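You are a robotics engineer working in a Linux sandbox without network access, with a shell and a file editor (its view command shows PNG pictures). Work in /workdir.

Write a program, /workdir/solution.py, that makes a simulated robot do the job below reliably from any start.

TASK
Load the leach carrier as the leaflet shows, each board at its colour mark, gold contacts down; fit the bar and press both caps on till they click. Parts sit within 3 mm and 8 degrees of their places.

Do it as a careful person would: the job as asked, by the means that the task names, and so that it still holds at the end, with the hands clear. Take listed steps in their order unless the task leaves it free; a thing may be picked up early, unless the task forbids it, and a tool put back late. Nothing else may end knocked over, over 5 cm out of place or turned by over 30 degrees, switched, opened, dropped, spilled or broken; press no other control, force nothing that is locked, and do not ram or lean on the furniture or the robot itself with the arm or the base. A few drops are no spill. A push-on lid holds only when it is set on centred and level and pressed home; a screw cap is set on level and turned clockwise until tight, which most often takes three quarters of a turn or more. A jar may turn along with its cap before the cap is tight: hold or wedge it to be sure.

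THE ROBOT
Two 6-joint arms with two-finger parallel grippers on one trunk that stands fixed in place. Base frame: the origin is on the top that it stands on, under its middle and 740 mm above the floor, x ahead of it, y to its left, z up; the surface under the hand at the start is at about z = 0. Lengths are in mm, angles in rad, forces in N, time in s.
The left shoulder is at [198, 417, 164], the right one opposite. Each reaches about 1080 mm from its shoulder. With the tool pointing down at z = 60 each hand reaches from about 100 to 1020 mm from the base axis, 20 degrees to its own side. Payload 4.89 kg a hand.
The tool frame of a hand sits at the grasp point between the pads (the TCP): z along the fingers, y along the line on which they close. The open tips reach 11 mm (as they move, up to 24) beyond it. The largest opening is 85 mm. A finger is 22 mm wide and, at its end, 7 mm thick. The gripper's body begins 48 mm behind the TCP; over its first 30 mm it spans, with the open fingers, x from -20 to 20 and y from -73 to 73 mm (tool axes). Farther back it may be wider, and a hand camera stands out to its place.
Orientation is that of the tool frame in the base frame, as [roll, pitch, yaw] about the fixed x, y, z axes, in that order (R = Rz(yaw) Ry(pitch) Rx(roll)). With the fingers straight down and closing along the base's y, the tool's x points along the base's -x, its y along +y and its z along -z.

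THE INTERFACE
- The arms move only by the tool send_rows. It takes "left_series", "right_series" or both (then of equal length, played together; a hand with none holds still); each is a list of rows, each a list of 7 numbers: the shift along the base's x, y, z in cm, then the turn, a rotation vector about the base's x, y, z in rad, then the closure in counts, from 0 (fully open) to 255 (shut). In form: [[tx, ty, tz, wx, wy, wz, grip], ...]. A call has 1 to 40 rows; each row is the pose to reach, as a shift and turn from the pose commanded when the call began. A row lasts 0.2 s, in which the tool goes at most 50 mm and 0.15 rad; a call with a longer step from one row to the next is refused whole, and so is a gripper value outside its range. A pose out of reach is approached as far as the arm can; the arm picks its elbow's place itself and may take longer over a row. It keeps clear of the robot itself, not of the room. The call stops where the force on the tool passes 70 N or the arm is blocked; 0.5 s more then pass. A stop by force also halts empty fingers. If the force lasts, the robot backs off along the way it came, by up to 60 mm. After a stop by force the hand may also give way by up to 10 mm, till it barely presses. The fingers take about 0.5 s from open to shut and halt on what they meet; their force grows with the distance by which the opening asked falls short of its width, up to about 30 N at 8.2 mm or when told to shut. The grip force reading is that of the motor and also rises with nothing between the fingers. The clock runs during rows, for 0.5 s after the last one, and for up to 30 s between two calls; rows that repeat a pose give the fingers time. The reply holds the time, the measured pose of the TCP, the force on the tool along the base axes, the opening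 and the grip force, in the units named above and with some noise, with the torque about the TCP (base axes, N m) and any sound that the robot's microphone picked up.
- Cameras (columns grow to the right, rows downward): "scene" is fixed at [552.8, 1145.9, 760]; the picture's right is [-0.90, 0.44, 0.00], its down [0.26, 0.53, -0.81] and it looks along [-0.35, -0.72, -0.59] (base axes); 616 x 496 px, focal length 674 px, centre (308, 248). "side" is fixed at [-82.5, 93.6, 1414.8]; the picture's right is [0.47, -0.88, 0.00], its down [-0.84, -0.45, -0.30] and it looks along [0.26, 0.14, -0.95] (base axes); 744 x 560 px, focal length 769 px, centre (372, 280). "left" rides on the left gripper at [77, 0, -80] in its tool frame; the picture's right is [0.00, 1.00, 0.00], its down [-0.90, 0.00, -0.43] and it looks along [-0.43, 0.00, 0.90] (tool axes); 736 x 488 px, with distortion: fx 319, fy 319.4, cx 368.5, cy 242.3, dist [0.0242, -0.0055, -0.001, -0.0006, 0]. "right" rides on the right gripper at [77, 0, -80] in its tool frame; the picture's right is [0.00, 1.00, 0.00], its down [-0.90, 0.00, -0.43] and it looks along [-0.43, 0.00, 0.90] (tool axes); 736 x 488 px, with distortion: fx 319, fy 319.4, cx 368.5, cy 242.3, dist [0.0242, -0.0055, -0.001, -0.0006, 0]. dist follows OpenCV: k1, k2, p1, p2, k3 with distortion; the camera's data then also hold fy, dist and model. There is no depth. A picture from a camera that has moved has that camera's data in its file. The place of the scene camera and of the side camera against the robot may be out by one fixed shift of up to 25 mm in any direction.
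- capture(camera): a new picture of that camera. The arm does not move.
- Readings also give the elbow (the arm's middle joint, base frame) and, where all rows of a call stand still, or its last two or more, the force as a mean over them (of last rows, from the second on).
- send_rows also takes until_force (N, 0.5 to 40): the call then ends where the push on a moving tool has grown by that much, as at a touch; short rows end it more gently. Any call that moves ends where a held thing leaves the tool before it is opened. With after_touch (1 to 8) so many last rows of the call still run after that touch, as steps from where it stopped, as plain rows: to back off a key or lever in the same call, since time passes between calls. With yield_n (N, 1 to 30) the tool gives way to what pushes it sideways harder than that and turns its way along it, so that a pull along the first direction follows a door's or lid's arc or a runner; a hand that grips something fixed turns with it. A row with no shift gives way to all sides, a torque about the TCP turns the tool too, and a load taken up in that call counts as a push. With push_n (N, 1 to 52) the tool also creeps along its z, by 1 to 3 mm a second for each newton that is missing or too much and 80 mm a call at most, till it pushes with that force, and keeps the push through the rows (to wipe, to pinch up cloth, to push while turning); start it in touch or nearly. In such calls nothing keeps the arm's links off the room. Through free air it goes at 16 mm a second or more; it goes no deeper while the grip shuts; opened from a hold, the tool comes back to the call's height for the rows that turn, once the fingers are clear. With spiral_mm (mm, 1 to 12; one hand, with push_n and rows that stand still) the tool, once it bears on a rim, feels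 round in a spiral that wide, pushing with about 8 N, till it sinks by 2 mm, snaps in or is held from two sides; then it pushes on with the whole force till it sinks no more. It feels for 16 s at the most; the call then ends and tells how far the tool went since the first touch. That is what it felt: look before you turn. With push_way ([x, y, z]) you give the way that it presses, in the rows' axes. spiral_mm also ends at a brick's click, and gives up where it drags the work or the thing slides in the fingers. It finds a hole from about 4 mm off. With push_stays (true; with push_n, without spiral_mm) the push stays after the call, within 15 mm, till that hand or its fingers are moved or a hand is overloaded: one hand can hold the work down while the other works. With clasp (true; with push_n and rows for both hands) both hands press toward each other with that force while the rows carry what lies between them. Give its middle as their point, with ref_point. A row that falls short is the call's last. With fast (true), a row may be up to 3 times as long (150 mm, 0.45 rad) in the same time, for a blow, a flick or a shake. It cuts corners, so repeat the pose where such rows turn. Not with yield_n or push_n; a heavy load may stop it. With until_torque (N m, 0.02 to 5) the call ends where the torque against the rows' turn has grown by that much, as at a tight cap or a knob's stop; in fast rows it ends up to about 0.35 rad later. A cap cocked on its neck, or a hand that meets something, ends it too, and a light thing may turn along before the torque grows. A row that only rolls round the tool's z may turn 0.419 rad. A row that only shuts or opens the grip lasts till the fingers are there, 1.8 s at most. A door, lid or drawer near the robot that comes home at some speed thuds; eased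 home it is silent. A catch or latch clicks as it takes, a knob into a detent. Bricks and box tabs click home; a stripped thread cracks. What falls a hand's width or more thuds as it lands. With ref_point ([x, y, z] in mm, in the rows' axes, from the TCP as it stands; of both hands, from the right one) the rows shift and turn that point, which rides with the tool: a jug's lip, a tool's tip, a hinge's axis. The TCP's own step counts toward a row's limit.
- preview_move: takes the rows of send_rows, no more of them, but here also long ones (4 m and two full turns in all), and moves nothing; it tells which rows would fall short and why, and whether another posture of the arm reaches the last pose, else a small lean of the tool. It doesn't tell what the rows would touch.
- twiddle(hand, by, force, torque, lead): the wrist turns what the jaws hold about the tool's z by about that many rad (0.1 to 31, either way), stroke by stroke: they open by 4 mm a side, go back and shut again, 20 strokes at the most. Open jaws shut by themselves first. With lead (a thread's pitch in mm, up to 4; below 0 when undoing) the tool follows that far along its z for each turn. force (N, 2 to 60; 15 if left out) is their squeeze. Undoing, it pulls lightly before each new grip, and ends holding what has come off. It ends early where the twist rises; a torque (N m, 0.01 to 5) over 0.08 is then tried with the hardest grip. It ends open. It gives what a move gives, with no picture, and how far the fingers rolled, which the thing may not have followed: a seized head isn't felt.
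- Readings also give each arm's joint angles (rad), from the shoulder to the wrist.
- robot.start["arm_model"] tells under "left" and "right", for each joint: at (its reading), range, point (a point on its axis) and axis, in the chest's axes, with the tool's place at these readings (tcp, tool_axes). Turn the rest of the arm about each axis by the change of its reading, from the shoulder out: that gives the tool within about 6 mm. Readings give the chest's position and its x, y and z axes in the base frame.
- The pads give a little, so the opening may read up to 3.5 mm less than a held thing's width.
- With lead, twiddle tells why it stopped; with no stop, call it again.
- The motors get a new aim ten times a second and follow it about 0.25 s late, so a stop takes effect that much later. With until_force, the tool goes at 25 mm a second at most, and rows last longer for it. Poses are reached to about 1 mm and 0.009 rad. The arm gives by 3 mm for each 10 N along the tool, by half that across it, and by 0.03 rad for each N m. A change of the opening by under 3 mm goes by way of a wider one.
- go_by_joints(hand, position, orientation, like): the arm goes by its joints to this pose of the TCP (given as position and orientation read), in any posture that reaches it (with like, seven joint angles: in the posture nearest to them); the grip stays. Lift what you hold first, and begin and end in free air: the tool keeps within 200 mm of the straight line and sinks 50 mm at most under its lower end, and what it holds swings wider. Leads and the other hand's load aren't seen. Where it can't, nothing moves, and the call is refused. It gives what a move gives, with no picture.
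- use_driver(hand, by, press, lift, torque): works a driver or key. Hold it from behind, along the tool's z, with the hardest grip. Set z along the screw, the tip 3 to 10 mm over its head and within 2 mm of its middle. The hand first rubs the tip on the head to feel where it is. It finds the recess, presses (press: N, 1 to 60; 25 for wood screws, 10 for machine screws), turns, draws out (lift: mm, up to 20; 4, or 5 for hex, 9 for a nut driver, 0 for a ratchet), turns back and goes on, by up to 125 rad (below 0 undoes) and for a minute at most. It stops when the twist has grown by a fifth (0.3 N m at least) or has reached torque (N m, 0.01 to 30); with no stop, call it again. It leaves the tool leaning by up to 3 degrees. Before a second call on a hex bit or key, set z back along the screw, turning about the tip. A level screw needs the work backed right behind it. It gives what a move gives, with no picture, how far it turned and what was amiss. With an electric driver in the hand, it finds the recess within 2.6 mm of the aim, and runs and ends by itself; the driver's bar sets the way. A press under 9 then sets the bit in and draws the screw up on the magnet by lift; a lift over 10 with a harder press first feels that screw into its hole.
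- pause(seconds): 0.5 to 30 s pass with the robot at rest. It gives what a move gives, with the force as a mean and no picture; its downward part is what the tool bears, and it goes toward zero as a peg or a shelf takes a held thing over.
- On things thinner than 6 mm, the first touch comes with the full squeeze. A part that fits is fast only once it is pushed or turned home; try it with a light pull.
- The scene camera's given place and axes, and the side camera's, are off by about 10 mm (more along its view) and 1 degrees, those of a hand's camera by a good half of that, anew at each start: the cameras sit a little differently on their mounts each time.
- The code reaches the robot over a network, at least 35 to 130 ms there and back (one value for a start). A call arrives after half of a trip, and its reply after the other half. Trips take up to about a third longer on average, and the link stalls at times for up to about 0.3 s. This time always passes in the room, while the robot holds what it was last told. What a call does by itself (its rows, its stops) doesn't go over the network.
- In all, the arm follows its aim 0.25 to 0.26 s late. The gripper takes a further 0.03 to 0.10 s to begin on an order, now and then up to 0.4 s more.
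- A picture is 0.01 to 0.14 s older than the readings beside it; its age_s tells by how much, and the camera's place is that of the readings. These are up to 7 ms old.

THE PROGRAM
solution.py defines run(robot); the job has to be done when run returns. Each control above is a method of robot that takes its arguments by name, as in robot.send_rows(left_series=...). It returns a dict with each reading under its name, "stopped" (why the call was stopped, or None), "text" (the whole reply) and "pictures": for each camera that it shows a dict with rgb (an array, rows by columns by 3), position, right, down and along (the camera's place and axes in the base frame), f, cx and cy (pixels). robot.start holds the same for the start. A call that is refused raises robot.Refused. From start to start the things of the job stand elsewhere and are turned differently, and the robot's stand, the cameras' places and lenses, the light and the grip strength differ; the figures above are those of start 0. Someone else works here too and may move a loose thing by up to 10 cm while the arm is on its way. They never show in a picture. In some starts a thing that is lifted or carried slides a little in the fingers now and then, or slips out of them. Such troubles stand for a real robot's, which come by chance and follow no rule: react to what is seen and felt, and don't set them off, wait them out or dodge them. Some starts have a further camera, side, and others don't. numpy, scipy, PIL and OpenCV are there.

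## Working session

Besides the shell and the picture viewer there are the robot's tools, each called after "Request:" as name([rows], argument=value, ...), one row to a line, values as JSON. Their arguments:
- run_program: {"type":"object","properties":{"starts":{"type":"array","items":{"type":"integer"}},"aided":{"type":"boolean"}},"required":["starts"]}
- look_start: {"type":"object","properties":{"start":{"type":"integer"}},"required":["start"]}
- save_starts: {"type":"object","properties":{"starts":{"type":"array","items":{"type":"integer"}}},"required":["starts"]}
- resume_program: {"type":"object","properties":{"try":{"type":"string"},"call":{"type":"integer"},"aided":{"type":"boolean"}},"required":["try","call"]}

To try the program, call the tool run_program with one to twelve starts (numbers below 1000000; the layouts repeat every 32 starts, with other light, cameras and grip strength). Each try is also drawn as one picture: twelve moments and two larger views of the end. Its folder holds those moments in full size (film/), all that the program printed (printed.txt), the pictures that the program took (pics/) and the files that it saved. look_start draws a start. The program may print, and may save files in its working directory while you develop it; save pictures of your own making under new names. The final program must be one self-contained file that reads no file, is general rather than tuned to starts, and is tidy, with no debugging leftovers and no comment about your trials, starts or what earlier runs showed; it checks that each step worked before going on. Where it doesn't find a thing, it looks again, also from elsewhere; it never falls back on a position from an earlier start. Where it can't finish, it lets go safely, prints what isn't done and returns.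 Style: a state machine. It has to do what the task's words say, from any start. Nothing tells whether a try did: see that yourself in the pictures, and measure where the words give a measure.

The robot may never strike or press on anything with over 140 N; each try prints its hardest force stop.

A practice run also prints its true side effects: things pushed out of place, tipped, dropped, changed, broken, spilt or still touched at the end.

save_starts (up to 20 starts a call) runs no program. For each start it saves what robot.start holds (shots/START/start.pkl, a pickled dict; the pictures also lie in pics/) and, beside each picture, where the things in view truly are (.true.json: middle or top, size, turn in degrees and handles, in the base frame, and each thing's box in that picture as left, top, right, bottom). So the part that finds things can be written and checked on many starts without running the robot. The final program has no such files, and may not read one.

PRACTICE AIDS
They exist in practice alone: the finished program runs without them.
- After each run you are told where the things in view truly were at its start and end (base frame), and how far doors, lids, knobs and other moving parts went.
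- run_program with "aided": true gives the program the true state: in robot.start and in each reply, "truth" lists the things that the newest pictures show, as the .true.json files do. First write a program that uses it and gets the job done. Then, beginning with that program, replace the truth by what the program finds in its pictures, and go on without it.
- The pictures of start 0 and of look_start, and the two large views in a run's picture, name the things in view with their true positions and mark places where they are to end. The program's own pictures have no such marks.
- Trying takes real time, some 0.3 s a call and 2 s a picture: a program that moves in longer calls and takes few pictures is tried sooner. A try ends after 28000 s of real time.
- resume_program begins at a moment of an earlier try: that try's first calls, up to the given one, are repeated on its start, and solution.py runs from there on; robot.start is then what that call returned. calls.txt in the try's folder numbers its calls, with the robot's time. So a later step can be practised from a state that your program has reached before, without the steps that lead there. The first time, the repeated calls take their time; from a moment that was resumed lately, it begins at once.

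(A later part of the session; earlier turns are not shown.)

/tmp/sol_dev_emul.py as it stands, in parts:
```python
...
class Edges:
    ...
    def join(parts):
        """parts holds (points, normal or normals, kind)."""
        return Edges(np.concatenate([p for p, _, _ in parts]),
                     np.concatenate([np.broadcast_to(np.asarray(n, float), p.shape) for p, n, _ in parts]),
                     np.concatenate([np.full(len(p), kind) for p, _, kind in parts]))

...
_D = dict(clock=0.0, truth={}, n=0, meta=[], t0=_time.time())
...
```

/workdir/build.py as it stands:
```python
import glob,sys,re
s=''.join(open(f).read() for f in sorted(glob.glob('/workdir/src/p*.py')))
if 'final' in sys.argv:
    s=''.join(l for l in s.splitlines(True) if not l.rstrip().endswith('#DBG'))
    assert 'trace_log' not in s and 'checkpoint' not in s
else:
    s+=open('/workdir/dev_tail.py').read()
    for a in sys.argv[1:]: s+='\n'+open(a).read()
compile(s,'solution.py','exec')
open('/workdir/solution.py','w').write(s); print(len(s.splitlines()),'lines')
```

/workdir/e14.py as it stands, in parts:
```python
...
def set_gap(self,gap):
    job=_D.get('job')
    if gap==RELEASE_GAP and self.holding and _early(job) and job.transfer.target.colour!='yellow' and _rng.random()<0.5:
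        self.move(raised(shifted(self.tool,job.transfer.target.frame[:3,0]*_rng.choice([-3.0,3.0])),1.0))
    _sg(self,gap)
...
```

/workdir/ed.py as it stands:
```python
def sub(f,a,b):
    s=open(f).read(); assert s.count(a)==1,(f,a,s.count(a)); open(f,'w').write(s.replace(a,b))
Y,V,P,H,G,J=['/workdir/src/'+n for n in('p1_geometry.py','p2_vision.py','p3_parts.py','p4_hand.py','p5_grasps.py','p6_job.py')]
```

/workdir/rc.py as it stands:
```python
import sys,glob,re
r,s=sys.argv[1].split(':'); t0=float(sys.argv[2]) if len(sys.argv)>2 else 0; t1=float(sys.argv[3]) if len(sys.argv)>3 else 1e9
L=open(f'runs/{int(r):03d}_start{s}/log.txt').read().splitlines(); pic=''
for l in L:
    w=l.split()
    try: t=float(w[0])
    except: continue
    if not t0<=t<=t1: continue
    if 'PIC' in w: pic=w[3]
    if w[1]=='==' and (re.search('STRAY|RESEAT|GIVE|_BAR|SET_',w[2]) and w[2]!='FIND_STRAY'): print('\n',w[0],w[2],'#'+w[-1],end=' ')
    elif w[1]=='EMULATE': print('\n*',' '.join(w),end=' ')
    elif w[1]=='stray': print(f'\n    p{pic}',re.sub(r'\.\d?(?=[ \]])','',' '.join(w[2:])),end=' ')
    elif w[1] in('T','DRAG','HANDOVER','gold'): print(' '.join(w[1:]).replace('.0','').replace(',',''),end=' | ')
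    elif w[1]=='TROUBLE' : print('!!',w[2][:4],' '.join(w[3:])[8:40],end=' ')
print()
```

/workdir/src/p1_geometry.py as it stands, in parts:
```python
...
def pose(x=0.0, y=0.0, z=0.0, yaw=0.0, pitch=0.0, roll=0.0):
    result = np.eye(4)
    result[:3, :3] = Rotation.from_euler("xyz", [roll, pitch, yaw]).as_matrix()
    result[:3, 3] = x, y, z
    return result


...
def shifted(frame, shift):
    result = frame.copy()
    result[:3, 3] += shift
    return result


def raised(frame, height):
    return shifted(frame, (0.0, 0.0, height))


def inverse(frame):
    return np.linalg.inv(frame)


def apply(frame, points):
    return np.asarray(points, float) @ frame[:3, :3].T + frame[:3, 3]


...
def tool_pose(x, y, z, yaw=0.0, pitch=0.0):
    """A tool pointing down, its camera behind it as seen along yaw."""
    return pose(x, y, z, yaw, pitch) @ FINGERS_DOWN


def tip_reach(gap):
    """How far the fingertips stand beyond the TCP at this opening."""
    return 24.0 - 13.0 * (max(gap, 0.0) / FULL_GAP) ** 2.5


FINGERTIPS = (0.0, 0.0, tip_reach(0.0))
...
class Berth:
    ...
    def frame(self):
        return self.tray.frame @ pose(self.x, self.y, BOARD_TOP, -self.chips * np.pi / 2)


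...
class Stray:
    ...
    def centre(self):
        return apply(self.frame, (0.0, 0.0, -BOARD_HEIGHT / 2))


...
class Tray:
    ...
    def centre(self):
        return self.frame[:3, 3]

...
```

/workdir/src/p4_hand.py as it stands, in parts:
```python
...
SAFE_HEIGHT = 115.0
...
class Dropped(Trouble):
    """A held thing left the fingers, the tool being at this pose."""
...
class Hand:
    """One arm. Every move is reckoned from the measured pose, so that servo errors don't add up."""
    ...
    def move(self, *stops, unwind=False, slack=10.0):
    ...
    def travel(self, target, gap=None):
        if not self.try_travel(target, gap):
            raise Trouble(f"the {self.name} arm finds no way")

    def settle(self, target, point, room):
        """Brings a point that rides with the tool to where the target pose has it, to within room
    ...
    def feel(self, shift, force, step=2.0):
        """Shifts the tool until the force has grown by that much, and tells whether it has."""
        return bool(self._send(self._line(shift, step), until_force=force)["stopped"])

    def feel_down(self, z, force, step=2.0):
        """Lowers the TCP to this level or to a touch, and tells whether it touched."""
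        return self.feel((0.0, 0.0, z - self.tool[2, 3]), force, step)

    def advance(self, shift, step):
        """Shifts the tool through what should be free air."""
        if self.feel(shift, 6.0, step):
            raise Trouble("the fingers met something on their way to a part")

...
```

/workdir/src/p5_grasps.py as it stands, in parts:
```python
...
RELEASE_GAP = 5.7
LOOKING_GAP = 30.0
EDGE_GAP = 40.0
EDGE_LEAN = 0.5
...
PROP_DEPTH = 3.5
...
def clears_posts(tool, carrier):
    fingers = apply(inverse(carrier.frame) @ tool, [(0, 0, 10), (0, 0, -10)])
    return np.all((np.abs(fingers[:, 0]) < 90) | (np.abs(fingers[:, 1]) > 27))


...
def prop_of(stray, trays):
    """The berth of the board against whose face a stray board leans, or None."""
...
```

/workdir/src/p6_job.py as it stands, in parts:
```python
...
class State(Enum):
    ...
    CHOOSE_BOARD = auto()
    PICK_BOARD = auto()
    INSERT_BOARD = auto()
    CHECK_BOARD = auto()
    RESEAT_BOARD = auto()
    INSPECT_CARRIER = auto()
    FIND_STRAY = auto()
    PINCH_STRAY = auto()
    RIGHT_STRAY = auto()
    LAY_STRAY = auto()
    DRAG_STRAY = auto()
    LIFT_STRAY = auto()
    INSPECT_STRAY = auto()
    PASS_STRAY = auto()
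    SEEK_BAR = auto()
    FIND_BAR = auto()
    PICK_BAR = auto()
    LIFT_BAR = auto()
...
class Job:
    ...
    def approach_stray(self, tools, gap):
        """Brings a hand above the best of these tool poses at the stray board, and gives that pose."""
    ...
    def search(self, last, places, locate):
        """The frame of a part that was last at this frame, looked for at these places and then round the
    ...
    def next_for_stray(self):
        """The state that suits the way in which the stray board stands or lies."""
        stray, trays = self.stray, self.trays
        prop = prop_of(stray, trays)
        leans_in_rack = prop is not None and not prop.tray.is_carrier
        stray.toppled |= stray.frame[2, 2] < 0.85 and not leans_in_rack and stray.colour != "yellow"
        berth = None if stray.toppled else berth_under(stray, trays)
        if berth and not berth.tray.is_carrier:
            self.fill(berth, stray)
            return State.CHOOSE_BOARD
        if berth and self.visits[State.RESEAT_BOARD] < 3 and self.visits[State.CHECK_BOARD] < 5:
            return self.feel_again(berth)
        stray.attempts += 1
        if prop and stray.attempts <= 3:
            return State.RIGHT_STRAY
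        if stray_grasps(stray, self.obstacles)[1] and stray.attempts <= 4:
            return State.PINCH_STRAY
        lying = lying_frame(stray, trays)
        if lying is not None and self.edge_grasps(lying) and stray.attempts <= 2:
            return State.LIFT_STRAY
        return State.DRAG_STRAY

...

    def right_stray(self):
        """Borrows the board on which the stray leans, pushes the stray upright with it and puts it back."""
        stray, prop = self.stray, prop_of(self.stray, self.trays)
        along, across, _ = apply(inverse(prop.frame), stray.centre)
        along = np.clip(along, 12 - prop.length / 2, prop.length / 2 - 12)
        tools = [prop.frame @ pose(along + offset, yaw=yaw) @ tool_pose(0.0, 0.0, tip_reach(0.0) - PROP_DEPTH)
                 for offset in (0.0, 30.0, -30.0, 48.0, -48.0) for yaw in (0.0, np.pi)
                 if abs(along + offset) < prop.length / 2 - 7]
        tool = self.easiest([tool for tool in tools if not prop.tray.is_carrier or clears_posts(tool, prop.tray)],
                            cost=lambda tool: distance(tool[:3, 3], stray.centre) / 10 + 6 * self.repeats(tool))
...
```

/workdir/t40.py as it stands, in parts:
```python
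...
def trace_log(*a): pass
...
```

Request:
run_program(starts=[165,139,7,126], aided=true)

```text
start 165: the program ran to its end; ended at 3252 s after 2067 calls; force stops 1, the hardest at 70 N; side effects: none; picture: runs/053_start165/film.png
truly, at the start (base frame, mm): leach carrier middle [193.0, 133.0, 29.0], turned -176.0 degrees; green desktop board middle [389.0, 363.0, 23.0], turned -25.0 degrees; green desktop board middle [352.0, 284.0, 23.0], turned -25.0 degrees; green desktop board middle [355.0, -33.0, 23.0], turned -5.0 degrees; yellow divider middle [361.0, 304.0, 23.0], turned -25.0 degrees; blue laptop board middle [347.0, 359.0, 23.0], turned -25.0 degrees; blue laptop board middle [412.0, 328.0, 23.0], turned -25.0 degrees; blue laptop board middle [321.0, -8.0, 23.0], turned -5.0 degrees; blue laptop board middle [393.0, -14.0, 23.0], turned -5.0 degrees; blue laptop board middle [314.0, -96.0, 23.0], turned -5.0 degrees; blue laptop board middle [386.0, -102.0, 23.0], turned -5.0 degrees; yellow divider middle [353.0, -55.0, 23.0], turned -5.0 degrees; red desktop board middle [398.0, 383.0, 23.0], turned -25.0 degrees; red desktop board middle [370.0, 323.0, 23.0], turned -25.0 degrees; red desktop board middle [352.0, -77.0, 23.0], turned -5.0 degrees; grey clamp bar middle [492.0, 59.0, 24.0], turned 82.0 degrees
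truly, at the end (base frame, mm): leach carrier middle [234.0, 139.0, 29.0], turned -170.0 degrees; green desktop board middle [293.0, 149.0, 23.0], turned -80.0 degrees; green desktop board middle [313.0, 152.0, 23.0], turned -80.0 degrees; green desktop board middle [333.0, 156.0, 23.0], turned -80.0 degrees; yellow divider middle [273.0, 145.0, 23.0], turned 100.0 degrees; blue laptop board middle [221.0, 99.0, 23.0], turned -80.0 degrees; blue laptop board middle [246.0, 248.0, 10.0], turned -91.0 degrees; blue laptop board middle [260.0, 106.0, 23.0], turned -80.0 degrees; blue laptop board middle [246.0, 178.0, 18.0], turned -81.0 degrees; blue laptop board middle [216.0, 173.0, 21.0], turned -80.0 degrees; blue laptop board middle [198.0, 169.0, 25.0], turned -80.0 degrees; yellow divider middle [193.0, 132.0, 23.0], turned 100.0 degrees; red desktop board middle [398.0, 385.0, 23.0], turned -25.0 degrees; red desktop board middle [371.0, 326.0, 23.0], turned -25.0 degrees; red desktop board middle [352.0, -69.0, 23.0], turned -6.0 degrees; grey clamp bar middle [492.0, 59.0, 24.0], turned 82.0 degrees
PICK_BOARD: a part slipped out of the fingers
PICK_BOARD: a part slipped out of the fingers
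PICK_BOARD: a part slipped out of the fingers
PICK_BOARD: a part slipped out of the fingers
PICK_BOARD: a part slipped out of the fingers
PICK_BOARD: a part slipped out of the fingers
PICK_BOARD: a part slipped out of the fingers
PICK_BOARD: a part slipped out of the fingers
PICK_BOARD: a part slipped out of the fingers
RIGHT_STRAY: the fingers missed a part
RIGHT_STRAY: the fingers missed a part
RESEAT_BOARD: the fingers met something on their way to a part
RIGHT_STRAY: the fingers missed a part
RIGHT_STRAY: the fingers met something on their way to a part
RIGHT_STRAY: the fingers met something on their way to a part
RIGHT_STRAY: the left arm was stopped: stopped in row 1 (left hand): the force on the tool passed its limit at 70 N (the readings are from after the stop); the commanded pose is now the measured one
A blue board is nowhere to be seen.
LIFT_STRAY: the fingers missed a part
PICK_BOARD: a part slipped out of the fingers
CHECK_BOARD: a board is not in its slot
RIGHT_STRAY: the fingers missed a part
RIGHT_STRAY: the fingers missed a part
CHECK_BOARD: a board is not in its slot
RIGHT_STRAY: the fingers met something on their way to a part
RIGHT_STRAY: the fingers missed a part
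RIGHT_STRAY: the fingers missed a part
RIGHT_STRAY: the fingers missed a part
RIGHT_STRAY: the fingers missed a part
RIGHT_STRAY: the fingers missed a part
RIGHT_STRAY: the fingers missed a part
RIGHT_STRAY: the fingers missed a part
RIGHT_STRAY: the fingers missed a part
RIGHT_STRAY: the fingers missed a part
RIGHT_STRAY: the fingers missed a part
RIGHT_STRAY: the fingers missed a part
Not done: 1 blue board(s), 3 red board(s), the bar, 2 cap(s)
calls 2067 pics 480 real 2294

start 139: the program ran to its end; ended at 1953 s after 1367 calls; force stops 0; side effects: none; picture: runs/053_start139/film.png
truly, at the start (base frame, mm): leach carrier middle [227.0, 126.0, 29.0], turned -166.0 degrees; green desktop board middle [324.0, 374.0, 23.0], turned 2.0 degrees; green desktop board middle [327.0, 286.0, 23.0], turned 2.0 degrees; green desktop board middle [241.0, -100.0, 23.0], turned -24.0 degrees; yellow divider middle [326.0, 308.0, 23.0], turned 2.0 degrees; blue laptop board middle [288.0, 351.0, 23.0], turned 2.0 degrees; blue laptop board middle [360.0, 353.0, 23.0], turned 2.0 degrees; blue laptop board middle [217.0, -66.0, 23.0], turned -24.0 degrees; blue laptop board middle [283.0, -94.0, 23.0], turned -24.0 degrees; blue laptop board middle [182.0, -146.0, 23.0], turned -24.0 degrees; blue laptop board middle [248.0, -175.0, 23.0], turned -24.0 degrees; yellow divider middle [232.0, -120.0, 23.0], turned -24.0 degrees; red desktop board middle [323.0, 396.0, 23.0], turned 2.0 degrees; red desktop board middle [325.0, 330.0, 23.0], turned 2.0 degrees; red desktop board middle [224.0, -140.0, 23.0], turned -24.0 degrees; grey clamp bar middle [460.0, 96.0, 24.0], turned -89.0 degrees
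truly, at the end (base frame, mm): leach carrier middle [225.0, 125.0, 29.0], turned -166.0 degrees; green desktop board middle [284.0, 139.0, 23.0], turned -76.0 degrees; green desktop board middle [303.0, 145.0, 23.0], turned -76.0 degrees; green desktop board middle [322.0, 149.0, 23.0], turned -76.0 degrees; yellow divider middle [187.0, 116.0, 23.0], turned -76.0 degrees; blue laptop board middle [216.0, 85.0, 23.0], turned -76.0 degrees; blue laptop board middle [253.0, 95.0, 23.0], turned 104.0 degrees; blue laptop board middle [236.0, 164.0, 23.0], turned -76.0 degrees; blue laptop board middle [234.0, 90.0, 23.0], turned -76.0 degrees; blue laptop board middle [182.0, -146.0, 23.0], turned -23.0 degrees; blue laptop board middle [31.0, 118.0, 1.0], turned -93.0 degrees; yellow divider middle [264.0, 134.0, 23.0], turned -76.0 degrees; red desktop board middle [321.0, 394.0, 23.0], turned 3.0 degrees; red desktop board middle [324.0, 328.0, 23.0], turned 3.0 degrees; red desktop board middle [224.0, -140.0, 23.0], turned -23.0 degrees; grey clamp bar middle [460.0, 96.0, 24.0], turned -89.0 degrees
PICK_BOARD: a part slipped out of the fingers
PICK_BOARD: a part slipped out of the fingers
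INSERT_BOARD: something is in the way of a board
INSERT_BOARD: something is in the way of a board
PICK_BOARD: a part slipped out of the fingers
PICK_BOARD: a part slipped out of the fingers
PICK_BOARD: a part slipped out of the fingers
PICK_BOARD: a part slipped out of the fingers
PICK_BOARD: a part slipped out of the fingers
PICK_BOARD: a part slipped out of the fingers
RIGHT_STRAY: the fingers missed a part
RIGHT_STRAY: the fingers missed a part
RIGHT_STRAY: the fingers missed a part
LIFT_STRAY: no hand reaches a part
LIFT_STRAY: no hand reaches a part
DRAG_STRAY: no hand reaches a part
LIFT_STRAY: no hand reaches a part
LIFT_STRAY: no hand reaches a part
DRAG_STRAY: no hand reaches a part
LIFT_STRAY: no hand reaches a part
LIFT_STRAY: no hand reaches a part
DRAG_STRAY: no hand reaches a part
LIFT_STRAY: no hand reaches a part
LIFT_STRAY: no hand reaches a part
DRAG_STRAY: no hand reaches a part
LIFT_STRAY: no hand reaches a part
LIFT_STRAY: no hand reaches a part
DRAG_STRAY: no hand reaches a part
LIFT_STRAY: no hand reaches a part
LIFT_STRAY: no hand reaches a part
DRAG_STRAY: no hand reaches a part
LIFT_STRAY: no hand reaches a part
LIFT_STRAY: no hand reaches a part
DRAG_STRAY: no hand reaches a part
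LIFT_STRAY: no hand reaches a part
LIFT_STRAY: no hand reaches a part
Not done: 2 blue board(s), 3 red board(s), the bar, 2 cap(s)
calls 1367 pics 249 real 1355

start 7: the program ran to its end; ended at 1761 s after 1153 calls; force stops 0; side effects: none; picture: runs/053_start7/film.png
truly, at the start (base frame, mm): leach carrier middle [252.0, 116.0, 29.0], turned -64.0 degrees; green desktop board middle [363.0, 439.0, 23.0], turned 4.0 degrees; green desktop board middle [369.0, 352.0, 23.0], turned 4.0 degrees; green desktop board middle [357.0, -125.0, 23.0], turned 20.0 degrees; yellow divider middle [368.0, 373.0, 23.0], turned 4.0 degrees; blue laptop board middle [329.0, 415.0, 23.0], turned 4.0 degrees; blue laptop board middle [401.0, 420.0, 23.0], turned 4.0 degrees; blue laptop board middle [315.0, -116.0, 23.0], turned 20.0 degrees; blue laptop board middle [383.0, -92.0, 23.0], turned 20.0 degrees; blue laptop board middle [345.0, -199.0, 23.0], turned 20.0 degrees; blue laptop board middle [413.0, -175.0, 23.0], turned 20.0 degrees; yellow divider middle [364.0, -146.0, 23.0], turned 20.0 degrees; red desktop board middle [362.0, 461.0, 23.0], turned 4.0 degrees; red desktop board middle [366.0, 395.0, 23.0], turned 4.0 degrees; red desktop board middle [372.0, -166.0, 23.0], turned 20.0 degrees; grey clamp bar middle [437.0, 166.0, 24.0], turned -86.0 degrees
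truly, at the end (base frame, mm): leach carrier middle [252.0, 119.0, 29.0], turned -64.0 degrees; green desktop board middle [226.0, 173.0, 23.0], turned 26.0 degrees; green desktop board middle [217.0, 191.0, 23.0], turned 26.0 degrees; green desktop board middle [209.0, 209.0, 23.0], turned 26.0 degrees; yellow divider middle [235.0, 155.0, 23.0], turned 26.0 degrees; blue laptop board middle [276.0, 154.0, 23.0], turned 26.0 degrees; blue laptop board middle [228.0, 85.0, 23.0], turned 26.0 degrees; blue laptop board middle [210.0, 121.0, 23.0], turned 26.0 degrees; blue laptop board middle [294.0, 117.0, 23.0], turned 26.0 degrees; blue laptop board middle [220.0, 103.0, 23.0], turned 26.0 degrees; blue laptop board middle [285.0, 135.0, 23.0], turned 26.0 degrees; yellow divider middle [269.0, 82.0, 23.0], turned 26.0 degrees; red desktop board middle [287.0, 46.0, 23.0], turned 26.0 degrees; red desktop board middle [278.0, 65.0, 23.0], turned 26.0 degrees; red desktop board middle [296.0, 29.0, 23.0], turned 26.0 degrees; grey clamp bar middle [252.0, 119.0, 63.0], turned -64.0 degrees
PICK_BOARD: a part slipped out of the fingers
PICK_BOARD: a part slipped out of the fingers
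PICK_BOARD: a part slipped out of the fingers
PICK_BOARD: a part slipped out of the fingers
PICK_BOARD: a part slipped out of the fingers
PICK_BOARD: a part slipped out of the fingers
PICK_BOARD: a part slipped out of the fingers
PICK_BOARD: a part slipped out of the fingers
PICK_BOARD: a part slipped out of the fingers
PICK_BOARD: a part slipped out of the fingers
PICK_BOARD: a part slipped out of the fingers
PICK_BOARD: a part slipped out of the fingers
The carrier is loaded and closed.
calls 1153 pics 193 real 1211

start 126: the program ran to its end; ended at 2485 s after 1551 calls; force stops 0; side effects: none; picture: runs/053_start126/film.png
truly, at the start (base frame, mm): leach carrier middle [218.0, 181.0, 29.0], turned 24.0 degrees; green desktop board middle [319.0, 432.0, 23.0], turned 8.0 degrees; green desktop board middle [331.0, 345.0, 23.0], turned 8.0 degrees; green desktop board middle [320.0, -48.0, 23.0], turned -7.0 degrees; yellow divider middle [328.0, 367.0, 23.0], turned 8.0 degrees; blue laptop board middle [286.0, 405.0, 23.0], turned 8.0 degrees; blue laptop board middle [357.0, 415.0, 23.0], turned 8.0 degrees; blue laptop board middle [287.0, -22.0, 23.0], turned -7.0 degrees; blue laptop board middle [359.0, -30.0, 23.0], turned -7.0 degrees; blue laptop board middle [277.0, -110.0, 23.0], turned -7.0 degrees; blue laptop board middle [349.0, -118.0, 23.0], turned -7.0 degrees; yellow divider middle [318.0, -70.0, 23.0], turned -7.0 degrees; red desktop board middle [316.0, 454.0, 23.0], turned 8.0 degrees; red desktop board middle [325.0, 389.0, 23.0], turned 8.0 degrees; red desktop board middle [315.0, -92.0, 23.0], turned -7.0 degrees; grey clamp bar middle [442.0, 117.0, 24.0], turned -85.0 degrees
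truly, at the end (base frame, mm): leach carrier middle [220.0, 182.0, 29.0], turned 24.0 degrees; green desktop board middle [147.0, 149.0, 23.0], turned 114.0 degrees; green desktop board middle [128.0, 141.0, 23.0], turned 114.0 degrees; green desktop board middle [165.0, 157.0, 23.0], turned 114.0 degrees; yellow divider middle [256.0, 198.0, 23.0], turned 114.0 degrees; blue laptop board middle [216.0, 141.0, 23.0], turned 114.0 degrees; blue laptop board middle [223.0, 222.0, 23.0], turned 114.0 degrees; blue laptop board middle [253.0, 158.0, 23.0], turned 114.0 degrees; blue laptop board middle [235.0, 149.0, 23.0], turned 114.0 degrees; blue laptop board middle [186.0, 207.0, 23.0], turned 114.0 degrees; blue laptop board middle [205.0, 215.0, 23.0], turned 114.0 degrees; yellow divider middle [184.0, 165.0, 23.0], turned -66.0 degrees; red desktop board middle [275.0, 206.0, 23.0], turned 114.0 degrees; red desktop board middle [293.0, 214.0, 23.0], turned 114.0 degrees; red desktop board middle [311.0, 222.0, 23.0], turned 114.0 degrees; grey clamp bar middle [220.0, 183.0, 63.0], turned 24.0 degrees
PICK_BOARD: a part slipped out of the fingers
PICK_BOARD: a part slipped out of the fingers
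PICK_BOARD: a part slipped out of the fingers
PICK_BOARD: a part slipped out of the fingers
PICK_BOARD: a part slipped out of the fingers
RESEAT_BOARD: the fingers met something on their way to a part
PICK_BOARD: a part slipped out of the fingers
PICK_BOARD: a part slipped out of the fingers
PICK_BOARD: a part slipped out of the fingers
RIGHT_STRAY: the fingers missed a part
RIGHT_STRAY: the fingers missed a part
PICK_BOARD: a part slipped out of the fingers
PICK_BOARD: a part slipped out of the fingers
PICK_BOARD: a part slipped out of the fingers
PICK_BOARD: a part slipped out of the fingers
The carrier is loaded and closed.
calls 1551 pics 295 real 1802
```

```bash
cd /workdir; python3 - <<'E'
import glob,re,os
n=0;rows=[]
for d in sorted(glob.glob('runs/0[3-5]*')):
    f=d+'/log.txt'
    if not os.path.exists(f): continue
    L=open(f).read().split('\n')
    if any('EMULATE' in l or 'MISSEAT' in l for l in L[:400]) or not any('== SURVEY' in l for l in L[:5]): continue
    if int(d[5:8]) in (50,51): continue
    n+=1
    for i,l in enumerate(L):
        if 'TROUBLE' in l and 'Dropped' in l:
            seq=[];st=None
            for m in L[i+1:]:
                if ' stray [' in m and st is None: st=m.split('stray')[1][:46]
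                if ' == ' in m:
                    s=m.split()[2]
                    if s in('PICK_BOARD','CHECK_BOARD','CHECK_BAR','PRESS_CAP','GIVE_UP','WITHDRAW'): seq.append(s[:5]);break
                    if s not in('CHOOSE_BOARD','FIND_STRAY'): seq.append(s[:5])
            prev=[m for m in L[:i] if ' mv ' in m][-1]
            pos=re.search(r'\[([^\]]*)\]',prev).group(1)
            rows.append(f"{d[6:8]}:{d.split('start')[1]:4} {l.split()[2][:8]:8} at {[round(float(x)) for x in pos.split(',')]} {st or ''} {' '.join(seq)}")
print(n,len(rows)); print('\n'.join(rows))
E
```

```text
66 47
30:33   PICK_BOA at [331, 336, 114]  [332.7 336.3  30.7] [-6.  -0.   1.4] 0.79 1.2 PINCH INSER CHECK
30:42   PICK_BOA at [309, 317, 117]  [311.  318.6  25.6] [-1.5  0.1 -1.6] 0.63 0.8 PINCH INSER CHECK
30:42   PICK_BOA at [300, -162, 116]  [ 300.4 -159.9   26.9] [-0.1 -0.  -1.7] 0.79  PICK_
30:45   INSERT_B at [282, 73, 107]  [296.3 -22.   10. ] [ 98.    5.9 -21. ] 2.16  DRAG_ LIFT_ HAND_ HAND_ HAND_ HAND_ HAND_ HAND_ HAND_ HAND_ HAND_ HAND_ HAND_ HAND_ HAND_ WITHD
30:46   PICK_BOA at [232, 446, 113]  [232.3 447.   29. ] [ 0.3  0.  13. ] 0.92 1.1 PICK_
30:47   PICK_BOA at [253, 381, 116]  [255.9 382.9  29. ] [ 0.2  0.  -5. ] 0.84 1.0 PINCH INSER CHECK
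33:17   PICK_BOA at [421, -84, 115]  [429.5 -99.7  19.9] [-92.7  -0.1 -29.9] 2.93  LIFT_ HAND_ INSER CHECK
33:18   PICK_BOA at [302, 394, 114]  [289.1 399.8  26.8] [ -0.3  -0.2 -11.4] 0.47  PICK_
33:18   PICK_BOA at [242, -64, 117]  [282.8 -64.8  26.2] [ 0.5  0.  -5. ] 0.51 0.8 PICK_
33:18   INSERT_B at [341, 64, 107]  [309.4  22.    3.4] [-95.3  -0.   -2.3] 2.21  DRAG_ LIFT_ HAND_ INSER CHECK
33:19   INSERT_B at [252, 252, 110]  [301.  373.9  28.6] [56.8 -0.9 11.6] 0.94 1.8 RIGHT DRAG_ LIFT_ HAND_ INSER CHECK
33:21   PICK_BOA at [387, 419, 117]  [443.  425.9  14.3] [ 89.7  12.3 -19.9] 2.36  DRAG_ DRAG_ DRAG_ LIFT_ HAND_ INSER CHECK
33:21   PICK_BOA at [300, -96, 114]  [ 303.1 -109.8   22.2] [76.2 -0.  18. ] 1.95  LIFT_ HAND_ INSER CHECK
33:23   PICK_BOA at [370, -155, 115]  [ 369.6 -152.3   28.3] [ -4.7  -0.1 -25.5] 0. PICK_
33:23   INSERT_B at [284, 224, 109]  [326.1 384.2  21.5] [81.  -0.  -2.9] 2.99 3.1 DRAG_ LIFT_ LIFT_ HAND_ INSER CHECK
33:23   LIFT_STR at [308, 402, 114]  [323.8 408.2  21.1] [-84.1  -0.3 -11.4] 2.69  LIFT_ HAND_ INSER CHECK
33:68   PICK_BOA at [374, 341, 114]  [379.2 341.9  26.8] [-0.1 -0.  -5.1] 0.78 0.9 PINCH INSER CHECK
33:68   PICK_BOA at [419, 403, 116]  [416.6 405.3  30.2] [ 0.1  0.6 -3.5] 0.89 1.1 PINCH INSER CHECK
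33:77   PICK_BOA at [356, -180, 114]  [ 358.  -179.2   27.1] [1.3 0.3 0.1] 0.69 0.9 PICK_
35:17   PICK_BOA at [320, 335, 116]  [323.4 336.7  25.8] [-1.3  0.   3.1] 0.68 0.8 PICK_
35:17   PICK_BOA at [440, -195, 115]  [ 440.9 -193.6   26.8] [ -0.4   0.  -26.9] 0. PICK_
35:23   PICK_BOA at [368, -154, 116]  [ 369.7 -153.1   28.3] [ -4.4  -0.1 -25.2] 0. PICK_
35:23   PICK_BAR at [416, 120, 134]  PICK_ CHECK
36:13   PICK_BAR at [453, 106, 134]  PICK_ PICK_ CHECK
36:25   PICK_BOA at [226, 348, 115]  [226.7 348.   25.8] [ -4.5  -0.  -20.5] 0.54  PICK_
36:25   INSERT_B at [233, 100, 83]  [230.6 104.7  18.5] [91.   0.  84.2] 2.55 2.9 LIFT_ HAND_ INSER CHECK
36:28   INSERT_B at [282, 121, 73]  [283.2 122.4  30.8] [ -5.   0. -66.] 0.74 1.2 PINCH INSER CHECK
36:29   PICK_BOA at [229, -17, 114]  [244.8 -19.5  18.9] [ 88.8  -0.2 -21.4] 2.89  LIFT_ HAND_ INSER CHECK
36:29   PICK_BOA at [296, -106, 116]  [ 299.4 -105.1   26.8] [-4.6 -0.  -4.6] 0.72  DRAG_ PINCH INSER CHECK
42:101  PICK_BOA at [387, -99, 114]  [386.5 -96.   26.8] [ 0.5 -0.1 -6. ] 0.8 0.97 DRAG_ DRAG_ DRAG_ DRAG_ DRAG_ DRAG_ DRAG_ DRAG_ WITHD
42:73   PICK_BOA at [341, 423, 115]  [341.1 424.1  29. ] [-0.4 -0.  -0. ] 0.66 0.9 PICK_
42:74   PICK_BOA at [336, -117, 115]  [ 338.7 -116.4   25.8] [ 0.5 -0.  -2. ] 0.65  PICK_
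42:96   PICK_BOA at [319, 444, 117]  [321.7 446.6  30.9] [ 2.6 -2.1  1. ] 0.81 1.0 PICK_
49:200  PICK_BOA at [271, -102, 115]  [237.6 -85.7  31.4] [  0.9  -0.1 -22.7] 0.6 1 PICK_
49:202  PICK_BAR at [479, 153, 136]  FIND_ LIFT_ PASS_ FIT_B CHECK
49:203  PICK_BOA at [322, 375, 115]  [323.7 375.5  25.9] [-3.  -0.1  1.9] 0.51 0.8 PICK_
49:204  INSERT_B at [162, 117, 65]  [161.2 117.4  26.8] [ -0.5   0.  -88.2] 0.62  CHECK
49:204  PICK_BOA at [257, 288, 116]  [246.4 302.1  18.6] [-86.1   0.  -10.7] 1.91  DRAG_ DRAG_ LIFT_ INSPE PASS_ INSER CHECK
49:205  PICK_BOA at [320, -137, 116]  [ 322.2 -136.4   25.8] [ 2.4 -0.   1.7] 0.67  PICK_
49:206  PICK_BAR at [430, 145, 136]  FIND_ PICK_ FIT_B CHECK
49:206  FIT_CAP  at [349, 243, 124]  SEEK_ PICK_ FIT_C PRESS
49:209  PICK_BOA at [445, -188, 116]  [ 444.6 -186.9   24.7] [ -1.1  -0.2 -27.5] 0. PICK_
49:209  PICK_BOA at [318, 360, 114]  [320.9 362.1  24.5] [-7.2  0.   3.3] 0.7 0.93 PINCH INSER CHECK
49:210  PICK_BOA at [334, 455, 114]  [338.  445.9  27.4] [ 56.3  -0.2 -10.6] 2.02  RIGHT PICK_
49:210  PICK_BOA at [279, -105, 114]  [ 279.8 -104.    22.5] [ 0.7  0.  -4.2] 0.72  PINCH INSER CHECK
49:211  PICK_BOA at [345, -204, 115]  [ 347.  -202.4   31.2] [  8.2  -3.9 -25.4] 0. PICK_
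49:211  PICK_BAR at [481, 46, 137]  FIND_ PICK_ FIT_B CHECK
```

```bash
cd /workdir; n=$(grep -n "passed its limit" runs/053_start165/log.txt | head -1 | cut -d: -f1); sed -n "$((n-22)),$((n+3))p" runs/053_start165/log.txt | cut -c1-190; python3 rc.py 53:165 1000 2000 | cut -c1-170 | head -64
```

```text
 1779.3 spot 1.7 [222.7 125.9] -172.5
 1779.3 fit [220.93 127.23] -173.11 [('rail', 106, 1.0), ('red end', 23, 1.0), ('green end', 23, 1.0), ('slot', 90, 0.7)]
 1784.9 #1106  mv l 22 [227.5, 126.4, 149.1] F [0.4, -0.4, 0.1] [0.03, -0.01, 0.0] gap 85.0 0.0   
 1786.5 #1107  mv l 5 [230.0, 128.1, 144.8] F [-0.2, 0.1, 0.4] [0.04, 0.02, 0.02] gap 85.0 0.1   
 1786.5 #1108 PIC 238 left ['views', 'views_around']
 1791.6 #1110  mv l 22 [243.1, 115.9, 148.2] F [0.2, -0.2, 0.5] [0.01, 0.01, 0.01] gap 85.0 0.1   
 1796.2 #1111  mv l 20 [248.7, 106.3, 149.9] F [0.0, 0.1, -0.2] [-0.01, 0.02, -0.02] gap 85.0 0.1   
 1796.2 #1112 PIC 239 left ['views', 'views_around']
 1801.3 #1114  mv l 22 [214.5, 107.5, 148.9] F [-0.6, 0.9, 0.3] [-0.01, 0.05, 0.03] gap 85.0 0.0   
 1803.1 #1115  mv l 6 [208.4, 106.1, 150.8] F [-0.3, -0.1, -0.5] [0.0, -0.03, 0.01] gap 85.0 0.0   
 1803.1 #1116 PIC 240 left ['views', 'views_around']
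 1803.1 stray [229.  108.   27.3] [ 59.3   0.  -83.4] 0.84 1.82
 1803.1    T blue l [222.0, 91.0, 28.0] -82.0 13 [11.0, 45.0]
 1803.1    T blue l [232.0, 106.0, 27.0] -83.0 47 [16.0, 38.0]
 1803.1 == RIGHT_STRAY after call 1116
 1808.8 #1119  mv l 15 [223.3, 108.2, 118.6] F [0.6, 0.1, -0.1] [0.01, 0.02, 0.02] gap 30.3 0.1   
 1808.8 #1120 PIC 241 left ['right_stray', 'run']
 1808.8 top edge 0.3333333333333333 [0.8 0.8]
 1811.7 #1121  mv l 11 [222.7, 107.5, 67.2] F [-0.2, 1.0, -0.8] [-0.01, -0.02, 0.01] gap 14.2 0.1 {'until_force': 6.0}  
 1813.1 #1122  mv l 4 [223.7, 107.0, 66.7] F [0.4, 0.3, -0.3] [-0.04, 0.04, -0.03] gap 14.2 0.0   
 1813.1 settled 1 [ 0.31  0.31 -0.3 ] [ 0.6 -2.  -4.9]
 1814.7 #1123  mv l 5 [223.9, 106.7, 59.0] F [0.6, -0.2, 0.2] [-0.04, -0.03, 0.02] gap 14.2 0.1 {'until_force': 6.0}  
 1816.5 #1124  mv l 3 [224.0, 106.7, 64.2] F [-2.5, -1.1, 2.7] [0.03, 0.08, 0.01] gap 2.4 27.2  stopped in row 1 (left hand): the force on the tool passed its limit at 70 N (the readings are
 1816.5 TROUBLE RIGHT_STRAY Trouble('the left arm was stopped: stopped in row 1 (left hand): the force on the tool passed its limit at 70 N (the readings are from after the stop); the comman
 1816.5 == CHOOSE_BOARD after call 1124
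 1816.5 == FIND_STRAY after call 1124

    p118 [323 -3 26] [-0 -0 -4] 0.85 1.01 
 1037.8 RESEAT_BOARD #665 
* 1070.1 EMULATE way blue !! PICK 'a part slipped out of the finge 
    p128 [201 123 30] [ 45 -0 -87 ] 0.87 2.07 T blue l [203 122 28] -86 41 [16 40] | 
 1098.0 DRAG_STRAY #707 DRAG [ 6. -80. 0.] | 
    p138 [204 117 29] [ 54 0 -89] 0.92 1.91 
    p141 [204 116 30] [ 52 -2 -90] 0.89 1.91 T blue l [197 85 40] -81 35 [9 72] | T blue l [206 116 28] -86 42 [16 40] | 
 1162.3 RIGHT_STRAY #745 !! RIGH 'the fingers missed a part') 
    p146 [206 117 30] [ 47 -0 -85] 0.77 2.07 T blue l [206 116 28] -86 41 [16 40] | 
 1198.1 DRAG_STRAY #768 DRAG [ -8. 103. -0.] | 
    p157 [205 118 30] [ 42 -0 -84] 0.79 2.05 
    p160 [206 119 30] [ 45 -0 -82] 0.74 1.83 T blue l [206 117 28] -86 41 [16 40] | 
 1267.0 DRAG_STRAY #809 DRAG [30. 4. 0.] | 
    p167 [228 120 30] [ 45 -0 -83] 0.77 2.06 T blue l [229 119 28] -84 41 [16 40] | 
 1312.9 DRAG_STRAY #834 DRAG [ 8. -76. 0.] | 
    p178 [230 113 28] [-123 -0 -88] 0.83 1.9 
    p181 [231 112 28] [-56 -0 90] 0.79 1.75 T blue l [224 85 40] -79 34 [9 71] | T blue l [233 112 28] -83 42 [16 40] | 
 1384.1 RIGHT_STRAY #876 !! RIGH 'the fingers missed a part') 
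    p186 [231 112 29] [ 46 -0 -85 ] 0.65 1.88 T blue l [224 95 27] -83 9 [8 45] | T blue l [233 111 28] -83 41 [16 40] | 
 1429.4 RIGHT_STRAY #900 
 1457.4 RESEAT_BOARD #918 !! RESE 'the fingers met something on th 
    p191 [230 114 29] [ 48 0 -84] 0.71 1.9 T blue l [223 97 27] -83 9 [8 45] | T blue l [231 112 28] -84 41 [16 40] | 
 1494.2 RIGHT_STRAY #939 !! RIGH 'the fingers missed a part') 
    p196 [230 113 30] [ 48 -0 -83] 0.71 2.09 T blue l [222 96 27] -83 9 [9 45] | T blue l [231 112 28] -84 42 [16 39] | 
 1540.8 DRAG_STRAY #964 DRAG [ 8. -72. 0.] | 
    p207 [228 114 27] [ 58 -0 -86] 0.82 1.88 
    p210 [231 112 30] [ 44 -0 -83] 0.75 1.89 T blue l [223 85 39] -80 33 [8 69] | T blue l [231 112 28] -84 41 [16 40] | 
 1610.6 DRAG_STRAY #1006 DRAG [ 8. -71. 0.] | 
    p220 [228 109 27] [-60 -0 90 ] 0.81 1.87 
    p223 [227 109 26] [ 72 4 -90 ] 0.89 2.0 T blue l [219 80 44] -73 40 [12 75] | T blue l [231 108 26] -83 49 [16 37] | 
 1684.4 DRAG_STRAY #1047 DRAG [29. -7. 0.] | 
    p230 [228 109 28] [-56 0 95 ] 0.88 1.93 T blue l [218 81 43] -72 39 [12 74] | T blue l [230 108 26] -83 50 [16 37] | 
 1729.9 RIGHT_STRAY #1072 !! RIGH 'the fingers met something on th 
    p235 [227 106 26] [-116 -0 -90] 0.91 1.93 T blue l [220 81 41] -75 34 [11 71] | T blue l [232 106 27] -83 48 [16 38] | 
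 1764.6 RIGHT_STRAY #1093 !! RIGH 'the fingers met something on th 
    p240 [229 108 27] [ 59 0 -83] 0.84 1.82 T blue l [222 91 28] -82 13 [11 45] | T blue l [232 106 27] -83 47 [16 38] | 
 1803.1 RIGHT_STRAY #1116 !! RIGH 'the left arm was stopped: stopp 
    p245 [229 104 23] [-78 -2 -82] 1.08 2.06 T blue l [226 107 34] -83 0 [19 49] | T blue l [231 102 18] -83 90 [17 19] | 
 1833.3 DRAG_STRAY #1138 DRAG [-14. 112. -0.] | 
    p257 [227 119 45] [108 -4 -84] 0.87 3.82 
    p260 [229 103 46] [102 -0 -83] 0.82 3.86 
```

```bash
cd /workdir; python3 - <<'E'
from ed import *
sub(J,'''    RIGHT_STRAY = auto()
''','''    FORK_STRAY = auto()
    RIGHT_STRAY = auto()
''')
sub(J,'''        if prop and stray.attempts <= 3:
            return State.RIGHT_STRAY
''','''        if prop and stray.attempts <= 2:
            return State.FORK_STRAY
        if prop and stray.attempts <= 3:
            return State.RIGHT_STRAY
''')
sub(J,'''    def right_stray(self):
''','''    def fork_stray(self):
        """Straddles the board on which the stray leans, and sweeps the stray upright over that board's top."""
        stray, prop = self.stray, prop_of(self.stray, self.trays)
        along, across, _ = apply(inverse(prop.frame), stray.centre)
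        sweep = np.sign(across) * (prop.tray.pitch + 6.0) * prop.frame[:3, 1] + (0, 0, 7.5)
        tools = [prop.frame @ tool_pose(along + share * stray.length, 0.0, tip_reach(FORK_GAP) - PROP_DEPTH, yaw)
                 for share in (0.0, 0.15, -0.15, 0.3, -0.3) for yaw in (0.0, np.pi)]
        tool = self.approach_stray([tool for tool in tools if clears_posts(tool, self.carrier)
                                    and clears_posts(shifted(tool, sweep), self.carrier)], FORK_GAP)
        hand = self.hand
        hand.advance(raised(tool, 12.0)[:3, 3] - hand.tool[:3, 3], 5.0)
        hand.settle(raised(tool, 12.0), FINGERTIPS, (2.0, 1.0, 2.0))
        hand.feel_down(tool[2, 3], 2.0, 1.5)
        trace_log("FORK", prop.tray.is_carrier, np.round(apply(inverse(tool), hand.tool[:3, 3]), 1))  #DBG
        hand.feel(sweep, 4.0, 1.0)
        hand.rise()
        return State.FIND_STRAY

    def right_stray(self):
''')
sub(G,'''LOOKING_GAP = 30.0
''','''FORK_GAP = 14.0
LOOKING_GAP = 30.0
''')
E
cat > e15.py <<'E'
# leaning boards in carrier / rack (dev only)
_rise=Hand.rise; _ck=checkpoint; _E=dict(k=0,state=None)
def tr(name=None):
    for q in _D['truth'] or []:
        if (q['tilt']>7 or (q['centre'][2] not in (23,24,29) and 'bar' not in q['name'])): trace_log('   T',q['name'][:6],q['centre'],q['yaw'],q['tilt'],q['foot_top_z'])
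def checkpoint(job,state):
    if _E['state'] is State.FORK_STRAY and job.stray: job.stray.toppled=False
    _E['job'],_E['state']=job,state
    if state.name.endswith('STRAY') and state is not State.FIND_STRAY: tr()
    if state is State.SEEK_BAR: raise SystemError('done')
    _ck(job,state)
def rise(self,height=SAFE_HEIGHT):
    job=_E.get('job')
    if self.holding and not _E.get('busy') and _E['state'] is State.PICK_BOARD and job.visits[State.INSERT_BOARD]==0 and job.visits[State.FIND_STRAY]==0 and job.transfer.source.colour!='yellow':
        _E['busy']=True
        rng=_E.setdefault('rng',np.random.default_rng(int(abs(job.carrier.centre[0]))+SEED))
        src=job.transfer.source; mode=MODES[_E['k']%len(MODES)]; _E['k']+=1
        b=job.transfer.target if mode=='clean' else src
        nb=[o for o in b.tray.berths if o.filled and abs(abs(o.x-b.x)-b.tray.pitch)<1 and abs(o.y-b.y)<40]
        if not nb: mode=None
        else:
            trace_log('EMULATE',mode,src.colour)
            s=np.sign(nb[rng.integers(len(nb))].x-b.x); F=b.tray.frame@pose(b.x,0,16.5); T=self.tool
            if mode=='clean':
                _rise(self); T=shifted(b.frame@inverse(job.held),b.frame[:3,0]*rng.uniform(-6,6)); self.travel(raised(T,45)); self.settle(raised(T,30),FINGERTIPS,(2,.7,2))
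            else: self.move(raised(T,30))
            G=F@pose(pitch=0.3*s)@inverse(F)@raised(T,8.5)
            self.move(raised(G,20)); self.settle(raised(G,12),FINGERTIPS,(2,.7,2)); self.feel_down(G[2,3]+1.0,1.5)
        _E['busy']=False
        if mode:
            self.set_gap(16); T=self.tool; self.move(raised(T,45)); self.set_gap(0); raise Dropped(T)
    _rise(self,height)
Hand.rise=rise
MODES=['lean','clean','clean','lean','clean','clean','clean','lean','clean','clean','clean','clean','clean','clean','clean']; SEED=1
_D['cap']=1100
E
python3 build.py e15.py
```

```text
2768 lines
```

Request:
run_program(starts=[7,126], aided=true)

```text
start 7: the program ran to its end; ended at 1123 s after 732 calls; force stops 0; side effects: none; picture: runs/054_start7/film.png
truly, at the start (base frame, mm): leach carrier middle [252.0, 116.0, 29.0], turned -64.0 degrees; green desktop board middle [363.0, 439.0, 23.0], turned 4.0 degrees; green desktop board middle [369.0, 352.0, 23.0], turned 4.0 degrees; green desktop board middle [357.0, -125.0, 23.0], turned 20.0 degrees; yellow divider middle [368.0, 373.0, 23.0], turned 4.0 degrees; blue laptop board middle [329.0, 415.0, 23.0], turned 4.0 degrees; blue laptop board middle [401.0, 420.0, 23.0], turned 4.0 degrees; blue laptop board middle [315.0, -116.0, 23.0], turned 20.0 degrees; blue laptop board middle [383.0, -92.0, 23.0], turned 20.0 degrees; blue laptop board middle [345.0, -199.0, 23.0], turned 20.0 degrees; blue laptop board middle [413.0, -175.0, 23.0], turned 20.0 degrees; yellow divider middle [364.0, -146.0, 23.0], turned 20.0 degrees; red desktop board middle [362.0, 461.0, 23.0], turned 4.0 degrees; red desktop board middle [366.0, 395.0, 23.0], turned 4.0 degrees; red desktop board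 middle [372.0, -166.0, 23.0], turned 20.0 degrees; grey clamp bar middle [437.0, 166.0, 24.0], turned -86.0 degrees
truly, at the end (base frame, mm): leach carrier middle [254.0, 118.0, 29.0], turned -64.0 degrees; green desktop board middle [218.0, 190.0, 23.0], turned 26.0 degrees; green desktop board middle [228.0, 172.0, 23.0], turned 26.0 degrees; green desktop board middle [209.0, 209.0, 23.0], turned 26.0 degrees; yellow divider middle [237.0, 154.0, 23.0], turned 26.0 degrees; blue laptop board middle [287.0, 134.0, 23.0], turned 26.0 degrees; blue laptop board middle [278.0, 152.0, 23.0], turned 26.0 degrees; blue laptop board middle [222.0, 103.0, 23.0], turned 26.0 degrees; blue laptop board middle [295.0, 116.0, 23.0], turned 26.0 degrees; blue laptop board middle [213.0, 120.0, 23.0], turned 26.0 degrees; blue laptop board middle [231.0, 85.0, 23.0], turned 26.0 degrees; yellow divider middle [273.0, 82.0, 23.0], turned 26.0 degrees; red desktop board middle [280.0, 64.0, 23.0], turned 26.0 degrees; red desktop board middle [289.0, 46.0, 23.0], turned 26.0 degrees; red desktop board middle [297.0, 28.0, 23.0], turned 26.0 degrees; grey clamp bar middle [437.0, 166.0, 24.0], turned -86.0 degrees
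PICK_BOARD: a part slipped out of the fingers
PICK_BOARD: a part slipped out of the fingers
PICK_BOARD: a part slipped out of the fingers
PICK_BOARD: a part slipped out of the fingers
PICK_BOARD: a part slipped out of the fingers
PICK_BOARD: a part slipped out of the fingers
Traceback (most recent call last):
  File "solution.py", line 2729, in run
    try: _run(_Proxy(robot))
         ~~~~^^^^^^^^^^^^^^^
  File "solution.py", line 2643, in run
    checkpoint(job, state)  #DBG
    ~~~~~~~~~~^^^^^^^^^^^^
  File "solution.py", line 2743, in checkpoint
    if state is State.SEEK_BAR: raise SystemError('done')
                                ^^^^^^^^^^^^^^^^^^^^^^^^^
SystemError: done

calls 732 pics 119 real 754

start 126: the program ran to its end; ended at 1475 s after 944 calls; force stops 0; side effects: none; picture: runs/054_start126/film.png
truly, at the start (base frame, mm): leach carrier middle [218.0, 181.0, 29.0], turned 24.0 degrees; green desktop board middle [319.0, 432.0, 23.0], turned 8.0 degrees; green desktop board middle [331.0, 345.0, 23.0], turned 8.0 degrees; green desktop board middle [320.0, -48.0, 23.0], turned -7.0 degrees; yellow divider middle [328.0, 367.0, 23.0], turned 8.0 degrees; blue laptop board middle [286.0, 405.0, 23.0], turned 8.0 degrees; blue laptop board middle [357.0, 415.0, 23.0], turned 8.0 degrees; blue laptop board middle [287.0, -22.0, 23.0], turned -7.0 degrees; blue laptop board middle [359.0, -30.0, 23.0], turned -7.0 degrees; blue laptop board middle [277.0, -110.0, 23.0], turned -7.0 degrees; blue laptop board middle [349.0, -118.0, 23.0], turned -7.0 degrees; yellow divider middle [318.0, -70.0, 23.0], turned -7.0 degrees; red desktop board middle [316.0, 454.0, 23.0], turned 8.0 degrees; red desktop board middle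 [325.0, 389.0, 23.0], turned 8.0 degrees; red desktop board middle [315.0, -92.0, 23.0], turned -7.0 degrees; grey clamp bar middle [442.0, 117.0, 24.0], turned -85.0 degrees
truly, at the end (base frame, mm): leach carrier middle [180.0, 127.0, 29.0], turned 10.0 degrees; green desktop board middle [103.0, 113.0, 23.0], turned 100.0 degrees; green desktop board middle [122.0, 116.0, 23.0], turned 100.0 degrees; green desktop board middle [83.0, 111.0, 23.0], turned 100.0 degrees; yellow divider middle [220.0, 134.0, 23.0], turned 100.0 degrees; blue laptop board middle [168.0, 89.0, 23.0], turned 100.0 degrees; blue laptop board middle [195.0, 166.0, 23.0], turned 100.0 degrees; blue laptop board middle [187.0, 92.0, 23.0], turned 100.0 degrees; blue laptop board middle [175.0, 162.0, 23.0], turned 100.0 degrees; blue laptop board middle [155.0, 159.0, 23.0], turned 100.0 degrees; blue laptop board middle [207.0, 94.0, 23.0], turned 100.0 degrees; yellow divider middle [142.0, 120.0, 23.0], turned -80.0 degrees; red desktop board middle [280.0, 144.0, 23.0], turned 100.0 degrees; red desktop board middle [259.0, 140.0, 23.0], turned 100.0 degrees; red desktop board middle [239.0, 138.0, 23.0], turned 100.0 degrees; grey clamp bar middle [442.0, 117.0, 24.0], turned -85.0 degrees
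PICK_BOARD: a part slipped out of the fingers
PICK_BOARD: a part slipped out of the fingers
PICK_BOARD: the fingers met something on their way to a part
PICK_BOARD: a part slipped out of the fingers
PICK_BOARD: a part slipped out of the fingers
PICK_BOARD: a part slipped out of the fingers
PICK_BOARD: a part slipped out of the fingers
PICK_BOARD: a part slipped out of the fingers
PICK_BOARD: a part slipped out of the fingers
PICK_BOARD: a part slipped out of the fingers
PICK_BOARD: a part slipped out of the fingers
PICK_BOARD: a part slipped out of the fingers
PICK_BOARD: a part slipped out of the fingers
Traceback (most recent call last):
  File "solution.py", line 2729, in run
    try: _run(_Proxy(robot))
         ~~~~^^^^^^^^^^^^^^^
  File "solution.py", line 2643, in run
    checkpoint(job, state)  #DBG
    ~~~~~~~~~~^^^^^^^^^^^^
  File "solution.py", line 2743, in checkpoint
    if state is State.SEEK_BAR: raise SystemError('done')
                                ^^^^^^^^^^^^^^^^^^^^^^^^^
SystemError: done

calls 944 pics 127 real 956
```

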